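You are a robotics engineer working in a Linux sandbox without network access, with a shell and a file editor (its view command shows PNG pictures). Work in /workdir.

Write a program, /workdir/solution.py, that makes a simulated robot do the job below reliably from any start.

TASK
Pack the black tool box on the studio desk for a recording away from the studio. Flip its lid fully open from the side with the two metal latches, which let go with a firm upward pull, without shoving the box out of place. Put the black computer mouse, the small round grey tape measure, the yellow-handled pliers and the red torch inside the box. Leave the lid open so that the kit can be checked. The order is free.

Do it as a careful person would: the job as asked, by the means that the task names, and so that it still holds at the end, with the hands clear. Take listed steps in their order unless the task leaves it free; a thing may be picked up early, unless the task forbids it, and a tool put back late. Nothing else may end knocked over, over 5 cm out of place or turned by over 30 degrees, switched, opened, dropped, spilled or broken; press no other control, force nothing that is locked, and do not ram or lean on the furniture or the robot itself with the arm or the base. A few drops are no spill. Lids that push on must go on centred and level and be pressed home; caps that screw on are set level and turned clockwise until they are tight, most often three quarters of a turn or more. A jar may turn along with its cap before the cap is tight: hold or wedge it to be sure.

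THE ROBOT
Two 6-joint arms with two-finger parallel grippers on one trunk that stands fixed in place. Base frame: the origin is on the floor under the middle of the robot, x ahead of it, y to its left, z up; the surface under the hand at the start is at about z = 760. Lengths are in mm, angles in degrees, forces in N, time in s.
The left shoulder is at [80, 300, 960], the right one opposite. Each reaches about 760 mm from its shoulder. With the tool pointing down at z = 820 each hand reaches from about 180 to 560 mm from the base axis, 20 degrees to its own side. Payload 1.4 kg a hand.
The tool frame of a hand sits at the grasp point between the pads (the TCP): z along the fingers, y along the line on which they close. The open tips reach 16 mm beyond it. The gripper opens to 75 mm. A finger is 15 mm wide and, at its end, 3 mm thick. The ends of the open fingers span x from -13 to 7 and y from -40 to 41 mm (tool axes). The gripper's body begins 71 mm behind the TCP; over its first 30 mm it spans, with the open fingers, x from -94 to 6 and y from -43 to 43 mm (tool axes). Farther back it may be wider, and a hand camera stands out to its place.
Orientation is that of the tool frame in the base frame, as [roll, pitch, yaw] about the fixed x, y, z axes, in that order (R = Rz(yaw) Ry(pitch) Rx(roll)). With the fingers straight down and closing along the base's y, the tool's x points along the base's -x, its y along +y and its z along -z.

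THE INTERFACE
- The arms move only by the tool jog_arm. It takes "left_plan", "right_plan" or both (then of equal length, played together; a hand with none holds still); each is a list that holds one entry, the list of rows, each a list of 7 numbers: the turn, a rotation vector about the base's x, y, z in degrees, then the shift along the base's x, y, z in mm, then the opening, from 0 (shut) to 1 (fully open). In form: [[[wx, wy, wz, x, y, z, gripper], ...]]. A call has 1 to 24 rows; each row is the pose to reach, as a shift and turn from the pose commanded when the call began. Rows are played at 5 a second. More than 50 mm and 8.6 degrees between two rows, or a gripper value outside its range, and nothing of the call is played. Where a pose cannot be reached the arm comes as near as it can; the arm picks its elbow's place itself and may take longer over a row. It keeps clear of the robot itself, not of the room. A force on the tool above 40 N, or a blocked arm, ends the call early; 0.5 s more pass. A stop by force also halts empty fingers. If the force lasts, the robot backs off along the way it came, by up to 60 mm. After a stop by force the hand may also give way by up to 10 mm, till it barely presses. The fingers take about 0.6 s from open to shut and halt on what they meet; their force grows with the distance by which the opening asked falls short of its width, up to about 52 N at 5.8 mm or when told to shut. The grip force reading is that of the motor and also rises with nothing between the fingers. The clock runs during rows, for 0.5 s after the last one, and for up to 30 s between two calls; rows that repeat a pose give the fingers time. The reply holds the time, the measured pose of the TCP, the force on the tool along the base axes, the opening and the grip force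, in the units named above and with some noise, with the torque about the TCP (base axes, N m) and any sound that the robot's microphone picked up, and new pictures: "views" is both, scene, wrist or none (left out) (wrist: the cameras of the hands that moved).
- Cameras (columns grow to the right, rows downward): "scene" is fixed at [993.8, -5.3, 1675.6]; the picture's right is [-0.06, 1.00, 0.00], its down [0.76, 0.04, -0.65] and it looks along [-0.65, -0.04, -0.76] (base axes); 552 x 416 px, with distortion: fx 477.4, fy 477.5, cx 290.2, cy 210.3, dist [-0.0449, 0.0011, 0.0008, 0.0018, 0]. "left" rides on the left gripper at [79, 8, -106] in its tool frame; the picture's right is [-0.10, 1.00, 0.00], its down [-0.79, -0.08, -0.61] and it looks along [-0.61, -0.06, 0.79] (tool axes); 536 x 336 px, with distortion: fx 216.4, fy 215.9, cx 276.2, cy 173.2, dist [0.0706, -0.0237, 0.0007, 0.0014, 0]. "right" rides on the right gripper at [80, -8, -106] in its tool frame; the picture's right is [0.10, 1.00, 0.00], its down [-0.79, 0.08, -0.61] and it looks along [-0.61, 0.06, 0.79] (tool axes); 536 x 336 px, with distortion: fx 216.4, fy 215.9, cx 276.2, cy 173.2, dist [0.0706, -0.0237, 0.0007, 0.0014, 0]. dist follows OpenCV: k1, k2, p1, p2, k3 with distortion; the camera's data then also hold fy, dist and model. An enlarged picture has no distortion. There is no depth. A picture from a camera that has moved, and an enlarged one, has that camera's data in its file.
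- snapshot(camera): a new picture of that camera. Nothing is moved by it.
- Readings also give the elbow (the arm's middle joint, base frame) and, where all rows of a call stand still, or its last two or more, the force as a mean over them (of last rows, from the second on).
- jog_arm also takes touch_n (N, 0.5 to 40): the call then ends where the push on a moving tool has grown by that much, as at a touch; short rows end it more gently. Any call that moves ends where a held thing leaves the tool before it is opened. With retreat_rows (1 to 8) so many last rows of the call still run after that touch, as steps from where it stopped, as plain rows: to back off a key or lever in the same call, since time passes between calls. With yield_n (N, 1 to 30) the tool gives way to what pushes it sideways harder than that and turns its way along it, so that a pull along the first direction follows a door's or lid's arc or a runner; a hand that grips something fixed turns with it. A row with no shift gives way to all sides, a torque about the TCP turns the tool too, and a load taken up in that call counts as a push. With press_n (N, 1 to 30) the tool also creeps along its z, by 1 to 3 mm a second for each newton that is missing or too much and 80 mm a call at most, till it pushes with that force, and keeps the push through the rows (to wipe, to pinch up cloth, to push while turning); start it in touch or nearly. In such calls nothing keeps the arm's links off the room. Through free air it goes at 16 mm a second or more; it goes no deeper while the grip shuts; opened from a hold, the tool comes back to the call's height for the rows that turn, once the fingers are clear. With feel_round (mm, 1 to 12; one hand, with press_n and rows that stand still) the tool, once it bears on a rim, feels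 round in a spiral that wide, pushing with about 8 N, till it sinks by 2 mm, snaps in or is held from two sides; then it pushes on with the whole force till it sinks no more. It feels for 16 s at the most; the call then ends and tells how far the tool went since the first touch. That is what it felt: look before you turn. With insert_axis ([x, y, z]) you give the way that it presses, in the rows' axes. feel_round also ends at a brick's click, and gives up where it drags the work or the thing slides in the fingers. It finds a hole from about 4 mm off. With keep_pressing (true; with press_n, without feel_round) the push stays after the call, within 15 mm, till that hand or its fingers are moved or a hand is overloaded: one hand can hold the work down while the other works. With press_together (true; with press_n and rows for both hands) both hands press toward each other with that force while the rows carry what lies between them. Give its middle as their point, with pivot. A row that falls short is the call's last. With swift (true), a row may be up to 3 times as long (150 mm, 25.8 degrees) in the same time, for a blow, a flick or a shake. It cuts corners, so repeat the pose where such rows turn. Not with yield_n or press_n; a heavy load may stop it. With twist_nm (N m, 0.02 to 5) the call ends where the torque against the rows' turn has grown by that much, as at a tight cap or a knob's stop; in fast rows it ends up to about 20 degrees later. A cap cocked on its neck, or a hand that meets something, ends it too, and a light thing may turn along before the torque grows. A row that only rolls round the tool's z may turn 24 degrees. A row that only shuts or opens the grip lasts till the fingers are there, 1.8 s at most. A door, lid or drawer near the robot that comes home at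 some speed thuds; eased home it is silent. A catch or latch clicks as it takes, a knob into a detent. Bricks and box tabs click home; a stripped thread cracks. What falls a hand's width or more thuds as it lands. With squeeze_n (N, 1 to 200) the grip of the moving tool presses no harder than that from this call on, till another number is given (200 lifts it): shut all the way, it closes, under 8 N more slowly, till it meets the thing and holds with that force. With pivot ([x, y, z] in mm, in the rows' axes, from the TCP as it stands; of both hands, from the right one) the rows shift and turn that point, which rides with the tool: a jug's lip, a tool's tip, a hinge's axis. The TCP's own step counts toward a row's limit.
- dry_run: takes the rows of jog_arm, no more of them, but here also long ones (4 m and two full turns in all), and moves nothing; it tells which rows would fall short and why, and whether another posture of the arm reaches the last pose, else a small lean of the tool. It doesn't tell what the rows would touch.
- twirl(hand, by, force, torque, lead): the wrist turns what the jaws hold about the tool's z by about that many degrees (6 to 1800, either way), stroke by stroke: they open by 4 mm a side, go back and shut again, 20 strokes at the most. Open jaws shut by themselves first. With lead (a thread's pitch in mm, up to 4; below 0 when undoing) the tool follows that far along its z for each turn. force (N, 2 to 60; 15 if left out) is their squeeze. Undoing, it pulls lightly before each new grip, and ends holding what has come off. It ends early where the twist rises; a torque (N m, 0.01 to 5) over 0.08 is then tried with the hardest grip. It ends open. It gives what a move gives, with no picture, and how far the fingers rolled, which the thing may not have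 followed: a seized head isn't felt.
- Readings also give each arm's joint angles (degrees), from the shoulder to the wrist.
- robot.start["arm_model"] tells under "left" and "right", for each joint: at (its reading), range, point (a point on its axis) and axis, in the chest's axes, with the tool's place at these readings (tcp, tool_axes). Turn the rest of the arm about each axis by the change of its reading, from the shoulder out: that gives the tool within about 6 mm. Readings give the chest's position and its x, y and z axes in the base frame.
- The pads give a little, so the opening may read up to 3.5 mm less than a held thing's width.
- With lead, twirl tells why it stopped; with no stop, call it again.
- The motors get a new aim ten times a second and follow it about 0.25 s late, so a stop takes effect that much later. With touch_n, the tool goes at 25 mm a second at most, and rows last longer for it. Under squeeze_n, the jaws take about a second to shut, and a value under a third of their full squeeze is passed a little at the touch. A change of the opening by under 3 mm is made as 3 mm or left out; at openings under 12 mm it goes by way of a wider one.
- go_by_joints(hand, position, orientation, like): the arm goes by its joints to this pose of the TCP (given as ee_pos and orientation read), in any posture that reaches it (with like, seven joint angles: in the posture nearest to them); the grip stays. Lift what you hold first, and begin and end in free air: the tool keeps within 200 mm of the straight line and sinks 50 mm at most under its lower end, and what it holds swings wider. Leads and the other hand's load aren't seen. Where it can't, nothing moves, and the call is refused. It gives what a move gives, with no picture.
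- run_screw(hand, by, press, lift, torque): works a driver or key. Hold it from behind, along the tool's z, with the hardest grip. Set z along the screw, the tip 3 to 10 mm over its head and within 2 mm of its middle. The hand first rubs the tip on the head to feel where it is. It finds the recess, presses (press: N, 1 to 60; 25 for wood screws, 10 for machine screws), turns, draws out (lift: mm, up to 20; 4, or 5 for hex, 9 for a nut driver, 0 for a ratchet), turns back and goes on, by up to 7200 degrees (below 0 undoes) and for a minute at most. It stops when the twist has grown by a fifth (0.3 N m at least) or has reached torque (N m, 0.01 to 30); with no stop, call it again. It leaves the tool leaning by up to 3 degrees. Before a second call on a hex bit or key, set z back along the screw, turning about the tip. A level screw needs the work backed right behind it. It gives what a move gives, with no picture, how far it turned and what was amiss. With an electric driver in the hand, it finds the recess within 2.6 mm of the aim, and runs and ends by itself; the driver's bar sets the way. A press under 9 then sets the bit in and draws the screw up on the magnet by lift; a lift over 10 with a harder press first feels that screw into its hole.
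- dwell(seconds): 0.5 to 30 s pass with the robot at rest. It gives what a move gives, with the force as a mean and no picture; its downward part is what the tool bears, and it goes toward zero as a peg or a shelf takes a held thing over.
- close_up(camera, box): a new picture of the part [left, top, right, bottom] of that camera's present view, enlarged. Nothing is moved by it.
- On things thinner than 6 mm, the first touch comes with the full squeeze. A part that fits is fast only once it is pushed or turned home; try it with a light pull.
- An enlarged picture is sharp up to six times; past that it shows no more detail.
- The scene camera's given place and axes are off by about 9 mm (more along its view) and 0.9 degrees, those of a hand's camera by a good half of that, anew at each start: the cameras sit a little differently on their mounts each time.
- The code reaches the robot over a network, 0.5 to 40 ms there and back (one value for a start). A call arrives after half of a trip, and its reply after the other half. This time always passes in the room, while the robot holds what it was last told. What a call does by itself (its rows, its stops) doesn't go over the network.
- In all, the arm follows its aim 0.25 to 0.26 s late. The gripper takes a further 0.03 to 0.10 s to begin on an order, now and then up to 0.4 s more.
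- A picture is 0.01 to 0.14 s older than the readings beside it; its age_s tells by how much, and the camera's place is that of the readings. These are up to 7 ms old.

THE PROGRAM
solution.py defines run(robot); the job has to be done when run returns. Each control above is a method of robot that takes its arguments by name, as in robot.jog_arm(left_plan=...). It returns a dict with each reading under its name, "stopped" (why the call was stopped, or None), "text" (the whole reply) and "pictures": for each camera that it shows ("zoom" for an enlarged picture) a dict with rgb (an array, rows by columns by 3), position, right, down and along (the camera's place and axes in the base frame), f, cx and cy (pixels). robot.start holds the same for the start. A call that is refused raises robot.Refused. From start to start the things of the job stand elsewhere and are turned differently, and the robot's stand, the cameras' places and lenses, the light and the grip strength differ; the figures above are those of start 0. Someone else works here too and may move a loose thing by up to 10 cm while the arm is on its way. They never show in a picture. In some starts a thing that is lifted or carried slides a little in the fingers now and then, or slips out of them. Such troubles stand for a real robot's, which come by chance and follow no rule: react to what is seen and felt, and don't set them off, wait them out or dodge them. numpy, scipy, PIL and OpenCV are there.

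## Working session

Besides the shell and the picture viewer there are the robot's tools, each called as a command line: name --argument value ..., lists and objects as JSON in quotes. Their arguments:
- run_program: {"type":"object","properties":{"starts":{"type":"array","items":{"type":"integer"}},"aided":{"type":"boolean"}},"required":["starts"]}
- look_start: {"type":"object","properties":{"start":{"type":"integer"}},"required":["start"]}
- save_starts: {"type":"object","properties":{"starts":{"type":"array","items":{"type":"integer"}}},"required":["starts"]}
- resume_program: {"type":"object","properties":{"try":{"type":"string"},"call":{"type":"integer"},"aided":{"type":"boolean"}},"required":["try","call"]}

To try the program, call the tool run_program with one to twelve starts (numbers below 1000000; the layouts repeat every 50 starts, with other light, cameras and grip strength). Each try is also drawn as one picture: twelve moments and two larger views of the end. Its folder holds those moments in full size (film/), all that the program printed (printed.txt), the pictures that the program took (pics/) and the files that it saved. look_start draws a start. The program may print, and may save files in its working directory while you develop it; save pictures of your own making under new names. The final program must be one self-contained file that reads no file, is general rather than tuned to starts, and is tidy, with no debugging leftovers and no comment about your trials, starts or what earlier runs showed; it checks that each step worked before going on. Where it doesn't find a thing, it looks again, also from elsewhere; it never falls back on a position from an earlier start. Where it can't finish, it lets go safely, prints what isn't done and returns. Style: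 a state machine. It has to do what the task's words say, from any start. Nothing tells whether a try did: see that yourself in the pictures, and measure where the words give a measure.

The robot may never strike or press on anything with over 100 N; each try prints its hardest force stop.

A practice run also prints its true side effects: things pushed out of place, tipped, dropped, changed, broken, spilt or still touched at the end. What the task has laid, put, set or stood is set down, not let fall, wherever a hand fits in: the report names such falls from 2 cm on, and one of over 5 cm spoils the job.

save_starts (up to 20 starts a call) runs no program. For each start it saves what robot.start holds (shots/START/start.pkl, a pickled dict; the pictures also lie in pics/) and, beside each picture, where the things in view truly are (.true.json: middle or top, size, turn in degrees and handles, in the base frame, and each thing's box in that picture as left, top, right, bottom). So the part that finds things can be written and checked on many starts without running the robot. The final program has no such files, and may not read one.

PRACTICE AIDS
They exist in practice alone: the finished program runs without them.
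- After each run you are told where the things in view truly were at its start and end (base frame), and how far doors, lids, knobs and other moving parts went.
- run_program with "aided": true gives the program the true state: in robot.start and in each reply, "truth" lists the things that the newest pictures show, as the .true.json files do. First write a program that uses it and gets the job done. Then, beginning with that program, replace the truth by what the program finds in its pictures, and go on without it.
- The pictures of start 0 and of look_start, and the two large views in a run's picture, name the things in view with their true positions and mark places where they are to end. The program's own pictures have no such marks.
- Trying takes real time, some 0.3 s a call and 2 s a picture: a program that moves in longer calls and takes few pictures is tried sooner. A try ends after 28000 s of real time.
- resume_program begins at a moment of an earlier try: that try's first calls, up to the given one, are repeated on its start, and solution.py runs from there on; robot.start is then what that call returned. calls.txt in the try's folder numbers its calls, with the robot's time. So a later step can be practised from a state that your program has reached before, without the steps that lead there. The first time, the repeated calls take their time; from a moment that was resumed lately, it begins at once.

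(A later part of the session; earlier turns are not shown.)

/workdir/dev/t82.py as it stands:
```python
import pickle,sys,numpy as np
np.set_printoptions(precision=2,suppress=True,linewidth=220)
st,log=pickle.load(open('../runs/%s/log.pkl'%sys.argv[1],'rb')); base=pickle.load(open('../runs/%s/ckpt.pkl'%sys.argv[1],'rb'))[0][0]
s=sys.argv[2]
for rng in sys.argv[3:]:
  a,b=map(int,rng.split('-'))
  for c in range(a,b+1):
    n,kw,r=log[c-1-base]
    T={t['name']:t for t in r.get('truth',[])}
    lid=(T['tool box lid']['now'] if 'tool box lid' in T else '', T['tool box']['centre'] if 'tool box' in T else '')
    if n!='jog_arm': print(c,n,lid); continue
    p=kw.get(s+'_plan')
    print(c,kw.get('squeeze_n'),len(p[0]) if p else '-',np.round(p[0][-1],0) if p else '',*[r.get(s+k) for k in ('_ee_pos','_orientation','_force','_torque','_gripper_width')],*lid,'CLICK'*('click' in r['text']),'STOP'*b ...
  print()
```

```bash
cd /workdir/dev; export OMP_NUM_THREADS=1 OPENBLAS_NUM_THREADS=1; python3 t82.py 065_start89 left 84-92 134-149 | cut -c1-200; echo; python3 t82.py 065_start75 left 168-176 | cut -c1-200;  python3 t82.py 064_start85 left 60-68 | cut -c1-200; python3 t82.py 065_start70 left 170-175 | cut -c1-200
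```

```text
84 200 2 [-0. -1. -0. -2.  2. 13.  1.] [619.0, 86.5, 972.7] [-150.7, -6.4, -96.5] [10.9, -4.0, 3.7] [0.06, 0.07, 0.02] 49.5 -0.0 [623.0, 86.0, 822.0]  
85 200 3 [  1.   2.   0.  -5.   3. -13.   0.] [615.7, 88.0, 967.6] [-152.0, -6.2, -96.4] [0.0, -1.4, 1.3] [0.04, 0.03, 0.04] 27.7 -0.0 [623.0, 86.0, 822.0]  
86 2 5 [  3.   5.  -0. -14.   7. -31.   0.] [619.1, 88.7, 963.7] [-151.3, -6.1, -96.2] [4.1, -1.7, 4.4] [0.08, 0.04, -0.02] 22.1 -0.0 [623.0, 86.0, 822.0]  
87 200 3 [0. 0. 0. 0. 0. 0. 0.] [619.2, 88.9, 963.8] [-151.3, -6.1, -96.1] [2.2, -1.5, 4.2] [0.0, -0.39, 0.09] 21.4 -0.0 [623.0, 86.0, 822.0]  
88 None -  [619.2, 88.9, 963.8] [-151.3, -6.1, -96.1] [1.3, -0.8, 4.0] [0.0, -0.29, 0.04] 21.4 -0.0 [623.0, 86.0, 822.0]  
89 None -  [619.2, 88.9, 963.8] [-151.3, -6.1, -96.1] [1.5, -0.3, 3.7] [-0.04, -0.35, 0.0] 21.4 -0.0 [623.0, 86.0, 822.0]  
90 None -  [619.2, 88.9, 963.8] [-151.3, -6.1, -96.1] [1.2, -1.5, 3.8] [0.0, -0.38, 0.04] 21.4 -0.0 [623.0, 86.0, 822.0]  
91 None 4 [ -8. -25.   0.  31. -18. 101.   0.] [629.1, 86.0, 1012.0] [-134.7, -7.7, -97.3] [-0.5, 0.2, 0.5] [0.03, 0.04, 0.01] 0.0 2.4 [637.0, 98.0, 822.0]  STOP
92 snapshot (2.4, [637.0, 98.0, 822.0])

134 10 1 [-0. -2. -1. -1.  0. 13.  1.] [619.6, 104.0, 988.9] [-151.5, -8.3, -96.4] [1.1, -1.6, -0.9] [0.0, -0.03, 0.07] 50.8 2.4 [636.0, 98.0, 822.0]  
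135 10 1 [-0. -0.  1.  0.  0.  6.  1.] [619.9, 105.0, 997.1] [-150.9, -8.7, -96.1] [-3.8, 0.8, -2.2] [0.08, -0.1, 0.0] 50.8 2.4 [636.0, 98.0, 822.0]  
136 10 1 [ 1. -0. -1. -0. -2. -5.  1.] [619.7, 103.4, 995.7] [-150.7, -8.2, -96.5] [8.5, -1.6, 3.3] [-0.06, 0.04, 0.0] 50.8 2.4 [636.0, 98.0, 822.0]  
137 200 5 [  0.   1.   0.  13.  -5. -38.   1.] [631.0, 99.7, 976.0] [-150.2, -8.1, -96.6] [0.3, 0.1, 1.8] [0.04, 0.11, -0.01] 50.8 2.4 [636.0, 98.0, 822.0]  
138 200 3 [  1.   2.   0.  -5.   3. -13.   0.] [631.5, 99.9, 969.8] [-150.7, -8.2, -96.1] [-6.1, 1.8, 0.5] [-0.02, 0.03, -0.04] 27.7 2.4 [636.0, 98.0, 822.0]  
139 2 5 [ 0.  0. -0.  0.  0.  0.  0.] [630.0, 99.8, 968.2] [-151.0, -8.1, -96.2] [0.7, 0.7, 2.9] [-0.02, -0.01, 0.0] 21.8 2.3 [637.0, 98.0, 822.0]  
140 200 3 [0. 0. 0. 0. 0. 0. 0.] [630.0, 99.8, 968.2] [-151.0, -8.1, -96.2] [0.2, 1.0, 3.7] [-0.08, -0.04, -0.01] 21.4 2.3 [637.0, 98.0, 822.0]  
141 18 6 [ -5. -15.  -0.  10. -10.  84.   0.] [628.7, 99.7, 973.9] [-146.6, -8.3, -97.0] [11.0, -1.8, -5.1] [-0.2, -0.13, -0.04] 21.4 2.8 [637.0, 98.0, 822.0]  
142 18 5 [-1. -5.  0. -2. -1. 19.  0.] [623.3, 99.8, 980.5] [-143.0, -7.7, -97.1] [9.9, -2.3, -6.6] [-0.21, -0.11, 0.03] 21.4 6.5 [637.0, 98.0, 822.0]  
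143 18 5 [-1. -6.  0. -5. -0. 18.  0.] [616.5, 99.7, 987.7] [-139.0, -7.3, -97.5] [8.0, -1.8, -6.8] [-0.21, -0.18, 0.02] 21.4 10.8 [637.0, 98.0, 822.0]  
144 18 24 [   4.  -26.    2. -176.   17.  -79.    0.] [458.6, 107.8, 1014.6] [-96.5, -1.8, -99.8] [2.2, 0.4, 5.5] [0.11, -0.11, 0.08] 22.4 67.3 [601.0, 103.0, 822.0]  
145 18 4 [  0.  -8.   1. -24.   3. -22.   0.] [432.6, 108.6, 1005.5] [-86.1, -0.8, -99.7] [-0.8, -0.2, 7.2] [0.41, -0.11, 0.11] 22.4 79.0 [601.0, 103.0, 822.0]  
146 snapshot (79.0, [601.0, 103.0, 822.0])
147 18 3 [0. 0. 0. 0. 0. 0. 1.] [431.5, 109.3, 1001.9] [-87.0, -2.0, -99.9] [-1.7, 1.1, 4.3] [0.05, -0.07, 0.07] 50.2 80.4 [601.0, 103.0, 822.0]  
148 18 5 [ -2.  -2.  -1. -32.   2.  15.   1.] [396.5, 110.3, 982.3] [-91.0, -1.1, -101.6] [0.7, -0.4, -5.4] [-0.04, -0.16, -0.06] 50.5 100.1 [601.0, 103.0, 822.0]  
149 18 24 [ 71. -16. -12.  51. -41. 248.   1.] [449.8, 68.8, 1225.9] [-107.4, 70.7, -126.3] [1.4, -3.0, 0.9] [-0.08, -0.03, 0.08] 50.5 105.0 [602.0, 102.0, 822.0]  


168 200 2 [  0.   4.   0. -26.   8.  29.   0.] [511.2, 71.8, 956.5] [-177.1, -9.3, -99.5] [-1.8, 1.7, 1.5] [0.19, 0.22, 0.03] 22.2 -0.0 [512.0, 64.0, 822.0]  
169 200 19 [-1. -6. -0.  0.  1. 10.  1.] [511.2, 71.4, 957.9] [-172.1, -9.7, -100.6] [5.3, -1.0, 1.4] [-0.06, 0.06, 0.03] 49.9 -0.0 [512.0, 64.0, 822.0]  
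170 200 3 [ 1.  1.  0. -3.  3. -8.  0.] [510.4, 72.7, 955.2] [-172.4, -8.9, -100.5] [1.4, -0.4, 0.5] [-0.03, 0.02, -0.01] 28.1 -0.0 [512.0, 64.0, 822.0]  
171 2 5 [  3.   3.  -0.  -7.   7. -20.   0.] [509.8, 73.8, 954.0] [-172.7, -8.4, -100.5] [-4.0, 1.9, 2.8] [-0.05, -0.05, 0.05] 22.6 -0.0 [512.0, 64.0, 822.0]  
172 200 3 [0. 0. 0. 0. 0. 0. 0.] [509.9, 73.8, 954.0] [-172.7, -8.4, -100.4] [-5.3, 2.0, 2.2] [-0.09, -0.14, 0.11] 22.2 -0.0 [512.0, 64.0, 822.0]  
173 200 24 [-11. -14.  -0.  31. -26. 124.   0.] [517.6, 73.7, 981.8] [-173.6, -7.7, -100.2] [-10.2, 3.2, -19.2] [0.0, 0.07, -0.02] 22.2 0.1 [513.0, 69.0, 843.0]  
174 200 3 [-1. -2.  0.  6. -2.  7.  0.] [530.3, 70.0, 990.5] [-169.7, -8.2, -100.8] [-5.1, 2.3, -17.2] [-0.12, -0.08, -0.07] 22.2 0.1 [525.0, 66.0, 839.0]  
175 200 2 [ 1.  1. -0. -7.  1. -2.  0.] [522.0, 72.8, 976.0] [-173.5, -7.9, -100.4] [3.8, -0.5, -11.1] [0.08, 0.4, -0.2] 22.2 9.2 [515.0, 66.0, 824.0]  
176 200 2 [-0. -1. -0. -4.  0. 10.  0.] [527.3, 57.8, 1072.8] [-158.3, -13.7, -104.0] [-1.0, -0.7, -0.4] [0.01, -0.01, 0.0] 0.0 2.2 [470.0, 65.0, 822.0]  STOP

60 18 5 [ 0. -0.  0.  0.  0.  1.  0.] [629.2, 92.9, 965.9] [-154.3, -14.5, -94.4] [9.2, -2.4, -4.7] [-0.05, 0.11, 0.05] 21.8 0.0 [633.0, 76.0, 822.0]  
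61 18 2 [  2.   7.  -1. -12.   2. -39.   0.] [628.7, 93.2, 964.3] [-154.8, -14.5, -94.4] [-5.8, 1.2, -7.7] [-0.08, -0.07, 0.06] 21.9 0.0 [633.0, 76.0, 822.0]  
62 18 2 [  2.   8.   1. -13.   7. -46.   0.] [628.2, 93.7, 961.9] [-155.2, -14.5, -94.2] [-4.1, 1.5, 1.3] [0.2, -0.29, -0.04] 21.9 -0.0 [633.0, 76.0, 822.0]  
63 18 3 [ 0.  0. -0.  0.  0.  0.  0.] [628.1, 93.5, 962.1] [-155.1, -14.5, -94.2] [1.0, -0.5, 1.6] [0.21, -0.27, -0.04] 21.9 -0.0 [633.0, 76.0, 822.0]  
64 200 1 [-1. -2.  0.  3.  0. 19.  1.] [632.6, 93.0, 968.0] [-154.1, -15.7, -93.5] [6.3, -0.8, 0.6] [0.06, -0.14, 0.0] 49.9 -0.0 [633.0, 76.0, 822.0]  
65 200 3 [  1.   2.   0.  -4.   3. -13.   0.] [625.7, 94.1, 969.9] [-155.7, -15.5, -93.3] [-6.3, 0.7, -1.4] [0.01, -0.02, -0.03] 27.9 -0.0 [633.0, 76.0, 822.0]  
66 2 5 [  3.   5.   0. -12.   7. -32.   0.] [627.4, 95.4, 961.5] [-155.4, -15.0, -93.4] [-5.0, 1.4, 1.7] [0.0, -0.12, -0.02] 22.3 -0.0 [633.0, 76.0, 822.0]  
67 200 3 [0. 0. 0. 0. 0. 0. 0.] [627.4, 95.3, 961.6] [-155.3, -14.9, -93.5] [2.1, -0.8, 3.8] [0.05, -0.02, -0.13] 21.8 -0.0 [633.0, 76.0, 822.0]  
68 200 5 [-10. -21.  -1.  31. -21. 140.   0.] [645.3, 85.5, 1065.1] [-139.9, -19.0, -98.4] [-1.0, 0.6, 1.0] [-0.01, -0.02, -0.02] 0.0 2.1 [618.0, 73.0, 822.0]  STOP

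170 None 4 [ -5. -23.   0.  28. -12.  80.   0.] [603.6, 174.1, 1001.8] [-144.6, -5.2, -90.0] [-0.6, 1.1, -3.8] [0.11, 0.08, -0.29] 22.1 18.0 [635.0, 182.0, 822.0]  
171 snapshot (18.0, [635.0, 182.0, 822.0])
172 None -  [603.7, 174.4, 1001.8] [-144.6, -5.2, -90.0] [-2.6, 0.4, -4.0] [0.11, -0.18, -0.04] 21.8 18.0 [635.0, 182.0, 822.0]  
173 10 2 [ 0. -7.  1. 13.  4. 34.  0.] [604.0, 175.8, 1003.7] [-144.3, -5.2, -89.9] [6.3, -1.6, -4.0] [0.0, 0.08, 0.0] 22.3 18.0 [635.0, 182.0, 822.0]  
174 10 24 [  3.  24.  -1. -25.   4. -91.   0.] [601.5, 175.8, 990.4] [-150.0, -4.7, -89.5] [1.1, 0.2, 0.5] [-0.02, 0.01, 0.02] 0.0 2.1 [633.0, 182.0, 822.0]  STOP
175 10 3 [-0.  1. -0.  0.  1. -4.  0.] [601.3, 176.5, 990.0] [-150.3, -4.7, -89.5] [-5.9, 0.7, -1.8] [0.03, -0.01, -0.01] 0.0 2.1 [633.0, 182.0, 822.0]  
```

```bash
cd /workdir; ls; ls dev; wc -l dev/p*.py
```

```text
__pycache__
dev
pics
runs
shots
solution.py
start0
view
boxD.pkl
boxP.pkl
build.sh
common.py
data.py
dry.py
eps.py
fake.py
feas.py
feas2.py
final.sh
final_058.py
kin.py
lib0.py
mkck.py
mkstate.py
mont.py
off.py
ov_arm.py
p0_head.py
p1_kin.py
p2_eye.py
p2b_cal.py
p2c_find.py
p3_arm.py
p4_box.py
p4_old.bak
p4_old2.bak
p5_old.bak
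p5_things.py
p6_job.py
p6_old.bak
p6_old2.bak
p6_old3.bak
p6_old4.bak
probe_bot.py
probe_latch.py
sfm.py
sim.py
sim2.py
sim3.py
sim4.py
state.py
sub.py
t1.py
t10.py
t100.py
t101.py
t102.py
t103.py
t104.py
t11.py
t12.py
t13.py
t14.py
t15.py
t16.py
t17.py
t18.py
t19.py
t2.py
t20.py
t21.py
t22.py
t23.py
t24.py
t25.py
t3.py
t30.py
t31.py
t32.py
t33.py
t34.py
t35.py
t36.py
t37.py
t38.py
t39.py
t4.py
t40.py
t41.py
t42.py
t43.py
t44.py
t45.py
t46.py
t47.py
t48.py
t5.py
t50.py
t51.py
t52.py
t53.py
t54.py
t55.py
t56.py
t57.py
t58.py
t59.py
t6.py
t60.py
t61.py
t62.py
t63.py
t64.py
t65.py
t66.py
t67.py
t68.py
t69.py
t7.py
t70.py
t71.py
t72.py
t73.py
t74.py
t75.py
t76.py
t77.py
t78.py
t79.py
t8.py
t80.py
t81.py
t82.py
t83.py
t84.py
t85.py
t86.py
t87.py
t88.py
t89.py
t9.py
t90.py
t91.py
t92.py
t93.py
t94.py
t95.py
t96.py
t97.py
t98.py
t99.py
tail_lid.py
tail_log.py
tail_res.py
x1.py
x10.py
x11.py
x12.py
x13.py
x14.py
x15.py
x2.py
x3.py
x4.py
x5.py
x6.py
x7.py
x7lib.py
x8.py
x9.py
x_dry.py
     8 dev/p0_head.py
   320 dev/p1_kin.py
   130 dev/p2_eye.py
    98 dev/p2b_cal.py
   162 dev/p2c_find.py
   173 dev/p3_arm.py
   252 dev/p4_box.py
   252 dev/p5_things.py
   597 dev/p6_job.py
    51 dev/probe_bot.py
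    40 dev/probe_latch.py
  2083 total
```

```bash
cd /workdir/dev; cat p4_box.py
```

```text
# ----------------------------------------------------------------- the box

class Box:
    """The tool box: its place (x, y, yaw) and its lid's angle."""

    HINGE = np.array([0.0, 106.0, 124.0])
    BAR_HEIGHT, LID_TOP, FLOOR, WIDE_OPEN = 191.0, 177.0, 4.0, 105.0
    INSIDE = np.array([190.0, 94.0])

    def __init__(self, place, angle=0.0):
        self.place, self.angle = np.array(place, float), angle

    @property
    def frame(self):
        return np.append(self.place[:2], DESK), about(2, self.place[2])

    @property
    def is_open(self):
        return self.angle > 98

    def contains(self, places):
        return (abs((places[..., :2] - self.place[:2]) @ self.frame[1][:2, :2]) < self.INSIDE).all(-1)

    def lid_frame(self, angle):
        """The frame in which the lid, at any angle, keeps the coordinates it has when shut."""
        hinge, axes = pose_of(self.frame, self.HINGE, about(0, -np.asarray(angle, float)))
        return hinge - apply(axes, self.HINGE), axes

    @staticmethod
    def block(frame, centre, half, radius=0.0):
        return Solid(pose_of(frame, centre)[0], np.subtract(half, radius), frame[1], radius)

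    def body(self):
        return [self.block(self.frame, (0, 0, 62), (199, 105, 62), 2)]

    def walls(self):
        return [self.block(self.frame, centre, half) for s in (-1, 1)
                for centre, half in (((0, 100 * s, 62), (199, 5, 62)), ((195 * s, 0, 62), (4, 105, 62)))]

    def lid(self, angle):
        return [self.block(self.lid_frame(angle), (0, 0, 150), (199, 105, 27), 10)]

    def bar(self, angle):
        return [self.block(self.lid_frame(angle), (0, 0, 187), (88, 12, 11), 6)]

    def skirt(self, angle):
        return [self.block(self.lid_frame(angle), (0, -102, 150), (199, 3, 27))]

    def lid_load(self, angle):
        """The force at the bar that carries the lid."""
        return 6.0 * np.cos(np.radians(angle + 16)) * self.lid_frame(angle / 2 + 10)[1][:, 2]

    def solids(self):
        return (self.walls() if self.angle > 45 else self.body()) + self.lid(self.angle) + self.bar(self.angle)

    def agreement(self, views, states, sigma):
        """How well the views bear out states (x, y, yaw, lid angle) of the box."""
        body = frames(states)
        hinge, axes = pose_of(body, self.HINGE, about(0, -states[:, 3]))
        lid = hinge - apply(axes, self.HINGE), axes
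        shapes = (RIM_EDGES, OPEN_LID_EDGES) if states[0, 3] > 45 else (BODY_EDGES, LID_EDGES)
        parts = [agreement(shape, "grey", sigma, views, *frame, margin=300) for shape, frame in zip(shapes, (body, lid))]
        return (np.mean(parts, 0) + np.min(parts, 0)) / 2

    def fit(self, views, reach, angles):
        """The best state within `reach` mm of the present place, and its score; a far one has to be clearly better."""
        spread = np.array([reach, reach, reach / 4])
        bounds = np.append(self.place - spread, angles[0]), np.append(self.place + spread, angles[1])
        states = RANDOM.uniform(*bounds, (reach ** 2, 4))
        states = states[peaks(states * (1, 1, 3, 1), self.agreement(views, states, 3.5), 25, 12)]
        states = np.vstack([states, np.append(self.place, np.clip(self.angle, *angles))])
        for sigma in (2.5, 1.2, 0.6):
            states, scores = polish(lambda x: self.agreement(views, x, sigma), states, np.multiply(sigma, (4, 4, 1.2, 2)), 5, 30, *bounds)
        best = np.argmax(scores - np.interp(np.linalg.norm(states[:, :2] - self.place[:2], axis=1), (12, 40), (0, 0.09)))
        return climb(lambda x: self.agreement(views, x, 0.6), states[best, None], (1.5, 1.5, 0.4, 0.8), 4, 6, 80, *bounds)


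def room_and_gap(side, q, hand, solids, enough=25.0):
    """How comfortable postures are, in mm: the lesser of their joint room and their clearance."""
    value = np.minimum(3 * joint_room(q), enough)
    reached = value > 0
    if reached.any():
        value[reached] = np.minimum(value[reached], clearance(side, q[reached], hand, solids))
    return np.where(reached, value, value - 60)


def wrist_levers(side, q, way):
    """The torque in N m on each wrist joint from one newton on the fingertips."""
    tcp, axes, _ = forward(side, np.nan_to_num(q)[..., None, :] + 0.01 * np.eye(7, 6, -1)[[0, 4, 5, 6]])
    tips = (tcp + 16 * axes[..., 2]) @ way
    return np.degrees(tips[..., 1:] - tips[..., :1]) / 10


class Lift:
    """A way for one hand to hold the carry bar and raise the lid to an angle, with a load in N on the wrist."""

    LOW, HIGH = (-1, -45, -45, -48, -25), (1, 50, 45, 48, 25)

    def __init__(self, box, side, angle, solids, lean=0.0, load=0.0):
        self.box, self.side, self.angle, self.solids, self.lean, self.load = box, side, angle, solids, lean, load
        self.choice, self.value = search(self.score, self.LOW, self.HIGH, 1500, 5)
        self.held = None

    def poses(self, angle, back=0.0, choices=None):
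        flip, tilt, first_lean, last_lean, along = (self.choice if choices is None else choices).T
        lean = first_lean + (last_lean - first_lean) * np.asarray(angle) / self.angle
        axes = about(0, lean) @ tool_axes(180 * (flip > 0), tilt)
        point = np.multiply.outer(along, (1, 0, 0)) + self.box.BAR_HEIGHT * UP
        back = back + straddle(point, axes, 24, self.box.LID_TOP + 1)
        return pose_of(self.box.lid_frame(angle), point - axes[..., 2] * back[..., None], axes)

    def posture(self, angle, back=0.0, choices=None):
        return inverse(self.side, *self.poses(angle, back, choices))

    def holding(self, angle):
        """The hand's pose at a lid angle, with the bar as it was last gripped."""
        return pose_of(self.box.lid_frame(angle), *self.held)

    def rolled(self, tcp, axes, most, least):
        """The posture with the hand rolled the way the lid opens, by as much as the joints allow."""
        q = inverse(self.side, tcp, turn(self.box.frame[1][:, 0], -np.linspace(most, least, 25)) @ axes, nearest=True)
        return q[np.minimum(joint_room(q), 8).argmax()]

    def angle_at(self, tcp):
        """The lid angle at which the hand on the bar would be as high as this."""
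        angles = np.arange(56.0)
        return np.interp(tcp[2], self.holding(angles)[0][:, 2], angles)

    def score(self, choices):
        hand, values = hand_balls(45)[12:], []
        steps = [(angle, 0) for angle in np.linspace(0, self.angle, int(self.angle / 20) + 2)] + [(0, 30), (self.angle, 30)]
        for angle, back in steps:
            solids = self.solids + self.box.body() + self.box.lid(angle)
            values.append(room_and_gap(self.side, self.posture(angle, back, choices), hand, solids, 18) + (back > 0) * 6)
        _, tilt, first_lean, last_lean, along = (choices - (0, 0, self.lean, self.lean, 0)).T
        strain = (tilt / 25) ** 2 + (first_lean / 18) ** 2 + (last_lean / 22) ** 2 + (along / 15) ** 2
        torque = self.load * abs(wrist_levers(self.side, self.posture(0, 0, choices), UP)).max(-1)
        strain += 15 * np.maximum(torque - 1.1, 0) ** 2
        return np.min(values, 0) - strain - ((choices[:, 2] - choices[:, 3]) / 30) ** 2


class Push:
    """A way for the shut fingers of the other hand to get under the raised lid and push it over."""

    LOW, HIGH = (-60, -140, -60, -60, -35, -20, -180), (60, 140, 60, 60, 20, 40, 180)
    LAST = 88.0

    def __init__(self, box, side, wedge, solids, holder):
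        self.box, self.side, self.wedge, self.solids, self.holder = box, side, wedge, solids, holder
        self.first = wedge / 2
        self.choice, self.value = search(self.score, self.LOW, self.HIGH, 4000, 7)

    def poses(self, angle, back=0.0, choices=None):
        choices = self.choice if choices is None else choices
        share = ((np.asarray(angle) - self.first) / (self.LAST - self.first))[..., None]
        along, heading, rise = np.moveaxis(choices[..., 0:6:2] * (1 - share) + choices[..., 1:6:2] * share, -1, 0)
        depth = np.interp(angle, (30, 75), (0, 46)) + 0 * along
        tip = pose_of(self.box.lid_frame(angle), np.stack([along, 0 * along - 68 + depth / 5, 124 + depth], -1))[0]
        axes = tool_axes(self.box.place[2] + 90 + heading, 90 + rise) @ about(2, choices[..., 6])
        return tip - axes[..., 2] * (16 + back), axes

    def posture(self, angle, back=0.0, choices=None):
        return inverse(self.side, *self.poses(angle, back, choices))

    def score(self, choices):
        hand, box, values = hand_balls(0), self.box, []
        fixed = self.solids + box.body()
        for back in (0, 35, 70):
            solids = fixed + self.holder + box.lid(self.wedge) + (box.lid(0) if back == 70 else [])
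            values.append(room_and_gap(self.side, self.posture(self.first, back, choices), hand, solids))
        values.append(room_and_gap(self.side, self.posture(self.wedge, 0, choices), hand, fixed + self.holder))
        for angle in np.linspace(self.wedge, self.LAST, 6):
            q = self.posture(angle, 0, choices)
            values.append(room_and_gap(self.side, q, hand[18:], fixed + box.lid(angle)) + 8)
            if angle > 55:
                values.append(room_and_gap(self.side, q, hand[:18], box.skirt(angle)) + 8)
        return np.min(values, 0) - 0.04 * abs(choices[:, 2:4]).sum(1) - 0.01 * abs(choices[:, :2]).sum(1)


class Blow:
    """A brisk stroke of the shut fingers that jerks the latches open while the other hand has the carry bar.

    The box is lighter than the latches' hold, so a steady pull alone mostly lifts it whole.
    Each level holds the rows of the hand on the bar and those of the striking one, as shifts in mm toward
    the hinge and upward. The former also rolls with the lid, and its EASE rows keep a freed lid from shutting.
    """

    def __init__(self, box, side, solids):
        self.box, self.side, self.solids = box, side, solids
        self.choice, self.value = search(self.score, self.LOW, self.HIGH, 5000, 8)

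    def posture(self, shift, choices=None, height=None):
        """The posture with the fingertips shifted from the touch, when the box hangs by `height`."""
        origin, axes = self.box.frame
        frame = origin + (self.HANG if height is None else height) * UP, axes
        q = inverse(self.side, *pose_of(frame, *self.touch(self.choice if choices is None else choices)))
        return swung(self.side, q, axes[:, 1:] @ shift)

    def score(self, choices):
        hand, way = hand_balls(0), [self.posture(shift, choices) for shift in ((0, 0), self.START, *self.PASSES)]
        values = [room_and_gap(self.side, q, hand[18:], self.box.solids(), 15) for q in way[:2]]
        values += [room_and_gap(self.side, q, hand, self.solids, 15) for q in way]
        rate = np.nan_to_num(np.linalg.norm(way[1] - way[0], axis=-1)) / np.linalg.norm(self.START)
        levers = wrist_levers(self.side, way[0], self.box.frame[1][:, 1:] @ unit(self.START))
        give = 1000 * (levers ** 2 / Arm.STIFFNESS[3:]).sum(-1)
        return np.min(values, 0) - self.strain(choices) - 5 * give - 10 * np.maximum(rate - 0.3, 0)


class Flick(Blow):
    """Upward, under the lip between the two latches, with the box hanging just over the desk."""

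    LOW, HIGH = (-20, -75, -15, -180), (20, 75, 30, 180)
    HANG, LEAN, TUG, START, CLEAR = 36.0, 0.0, (15, 90), (-2, -52), (-42, -20)
    PASSES, EASE = ((18, 95), (-42, 75), (-2, -70), CLEAR), [(0, -31, 6)]
    LEVELS = (([(0, -20, 0), (0, -36, 0)], [(18, 93), (-42, 75), (-50, 60)]),
              ([(-22, 50, 0), (-6, -93, 0), (-22, -6, 0)], [(-18, -74), (26, -10), (-16, 129), (-50, 60)]))
    TIP = np.array([(x + t * widen, s * (3 + 6 * t), 16 - 30 * t)
                    for x, widen in ((-8, -18), (-1, -8), (6, 2)) for s in (-1, 1) for t in np.linspace(0, 1.2, 37)])

    def hook(self, choices):
        """Tool axes, the spot of the fingertips that meets the lip, and how steeply they slope off it there."""
        axes = tool_axes(90 + choices[..., 1], 90 - choices[..., 2]) @ about(2, choices[..., 3])
        x, y, z = np.moveaxis(self.TIP @ np.swapaxes(axes, -1, -2), -1, 0)
        depth = y.max(-1, keepdims=True) - y
        low, top, high = ((z - 8 * np.maximum(depth - d, 0)).max(-1) for d in (2.5, 4.5, 5.5))
        return axes, np.stack([x[..., ::37].mean(-1), y.max(-1), top], -1), np.degrees(np.arctan2(high - low, 3))

    def touch(self, choices):
        axes, spot, _ = self.hook(choices)
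        return np.multiply.outer(choices[..., 0], (1, 0, 0)) + (0, -103, 126) - spot, axes

    def strain(self, choices):
        return (choices[:, 0] / 8) ** 2 + 0.4 * np.maximum(self.hook(choices)[2] - 15, 0)


class Knock(Blow):
    """Level, on the wall under the hinge: for latches that face away, out of the arms' reach."""

    LOW, HIGH = (-120, -60, -10, -180), (120, 60, 60, 180)
    HANG, LEAN, TUG, START, CLEAR = 0.0, -8.0, (90, 80), (75, 0), (75, 0)
    PASSES, EASE = ((-50, 0),), [(-20, 0, 14), (0, 5, 10)]
    LEVELS = (([(40, -65, 0), (105, 65, 0)], [(88, 0), (-58, 12), (30, 0), CLEAR]),
              ([(30, 25, 13), (88, 135, 9)], [(84, 0), (-63, 20), (40, -5), CLEAR]))

    def touch(self, choices):
        axes = tool_axes(choices[..., 1] - 90, 90 - choices[..., 2]) @ about(2, choices[..., 3])
        return np.multiply.outer(choices[..., 0], (1, 0, 0)) + (0, 104, 118) - 16 * axes[..., 2], axes

    def strain(self, choices):
        return 6 + (choices[:, 0] / 30) ** 2 + (choices[:, 1] / 25) ** 2 + ((choices[:, 2] - 10) / 15) ** 2
```

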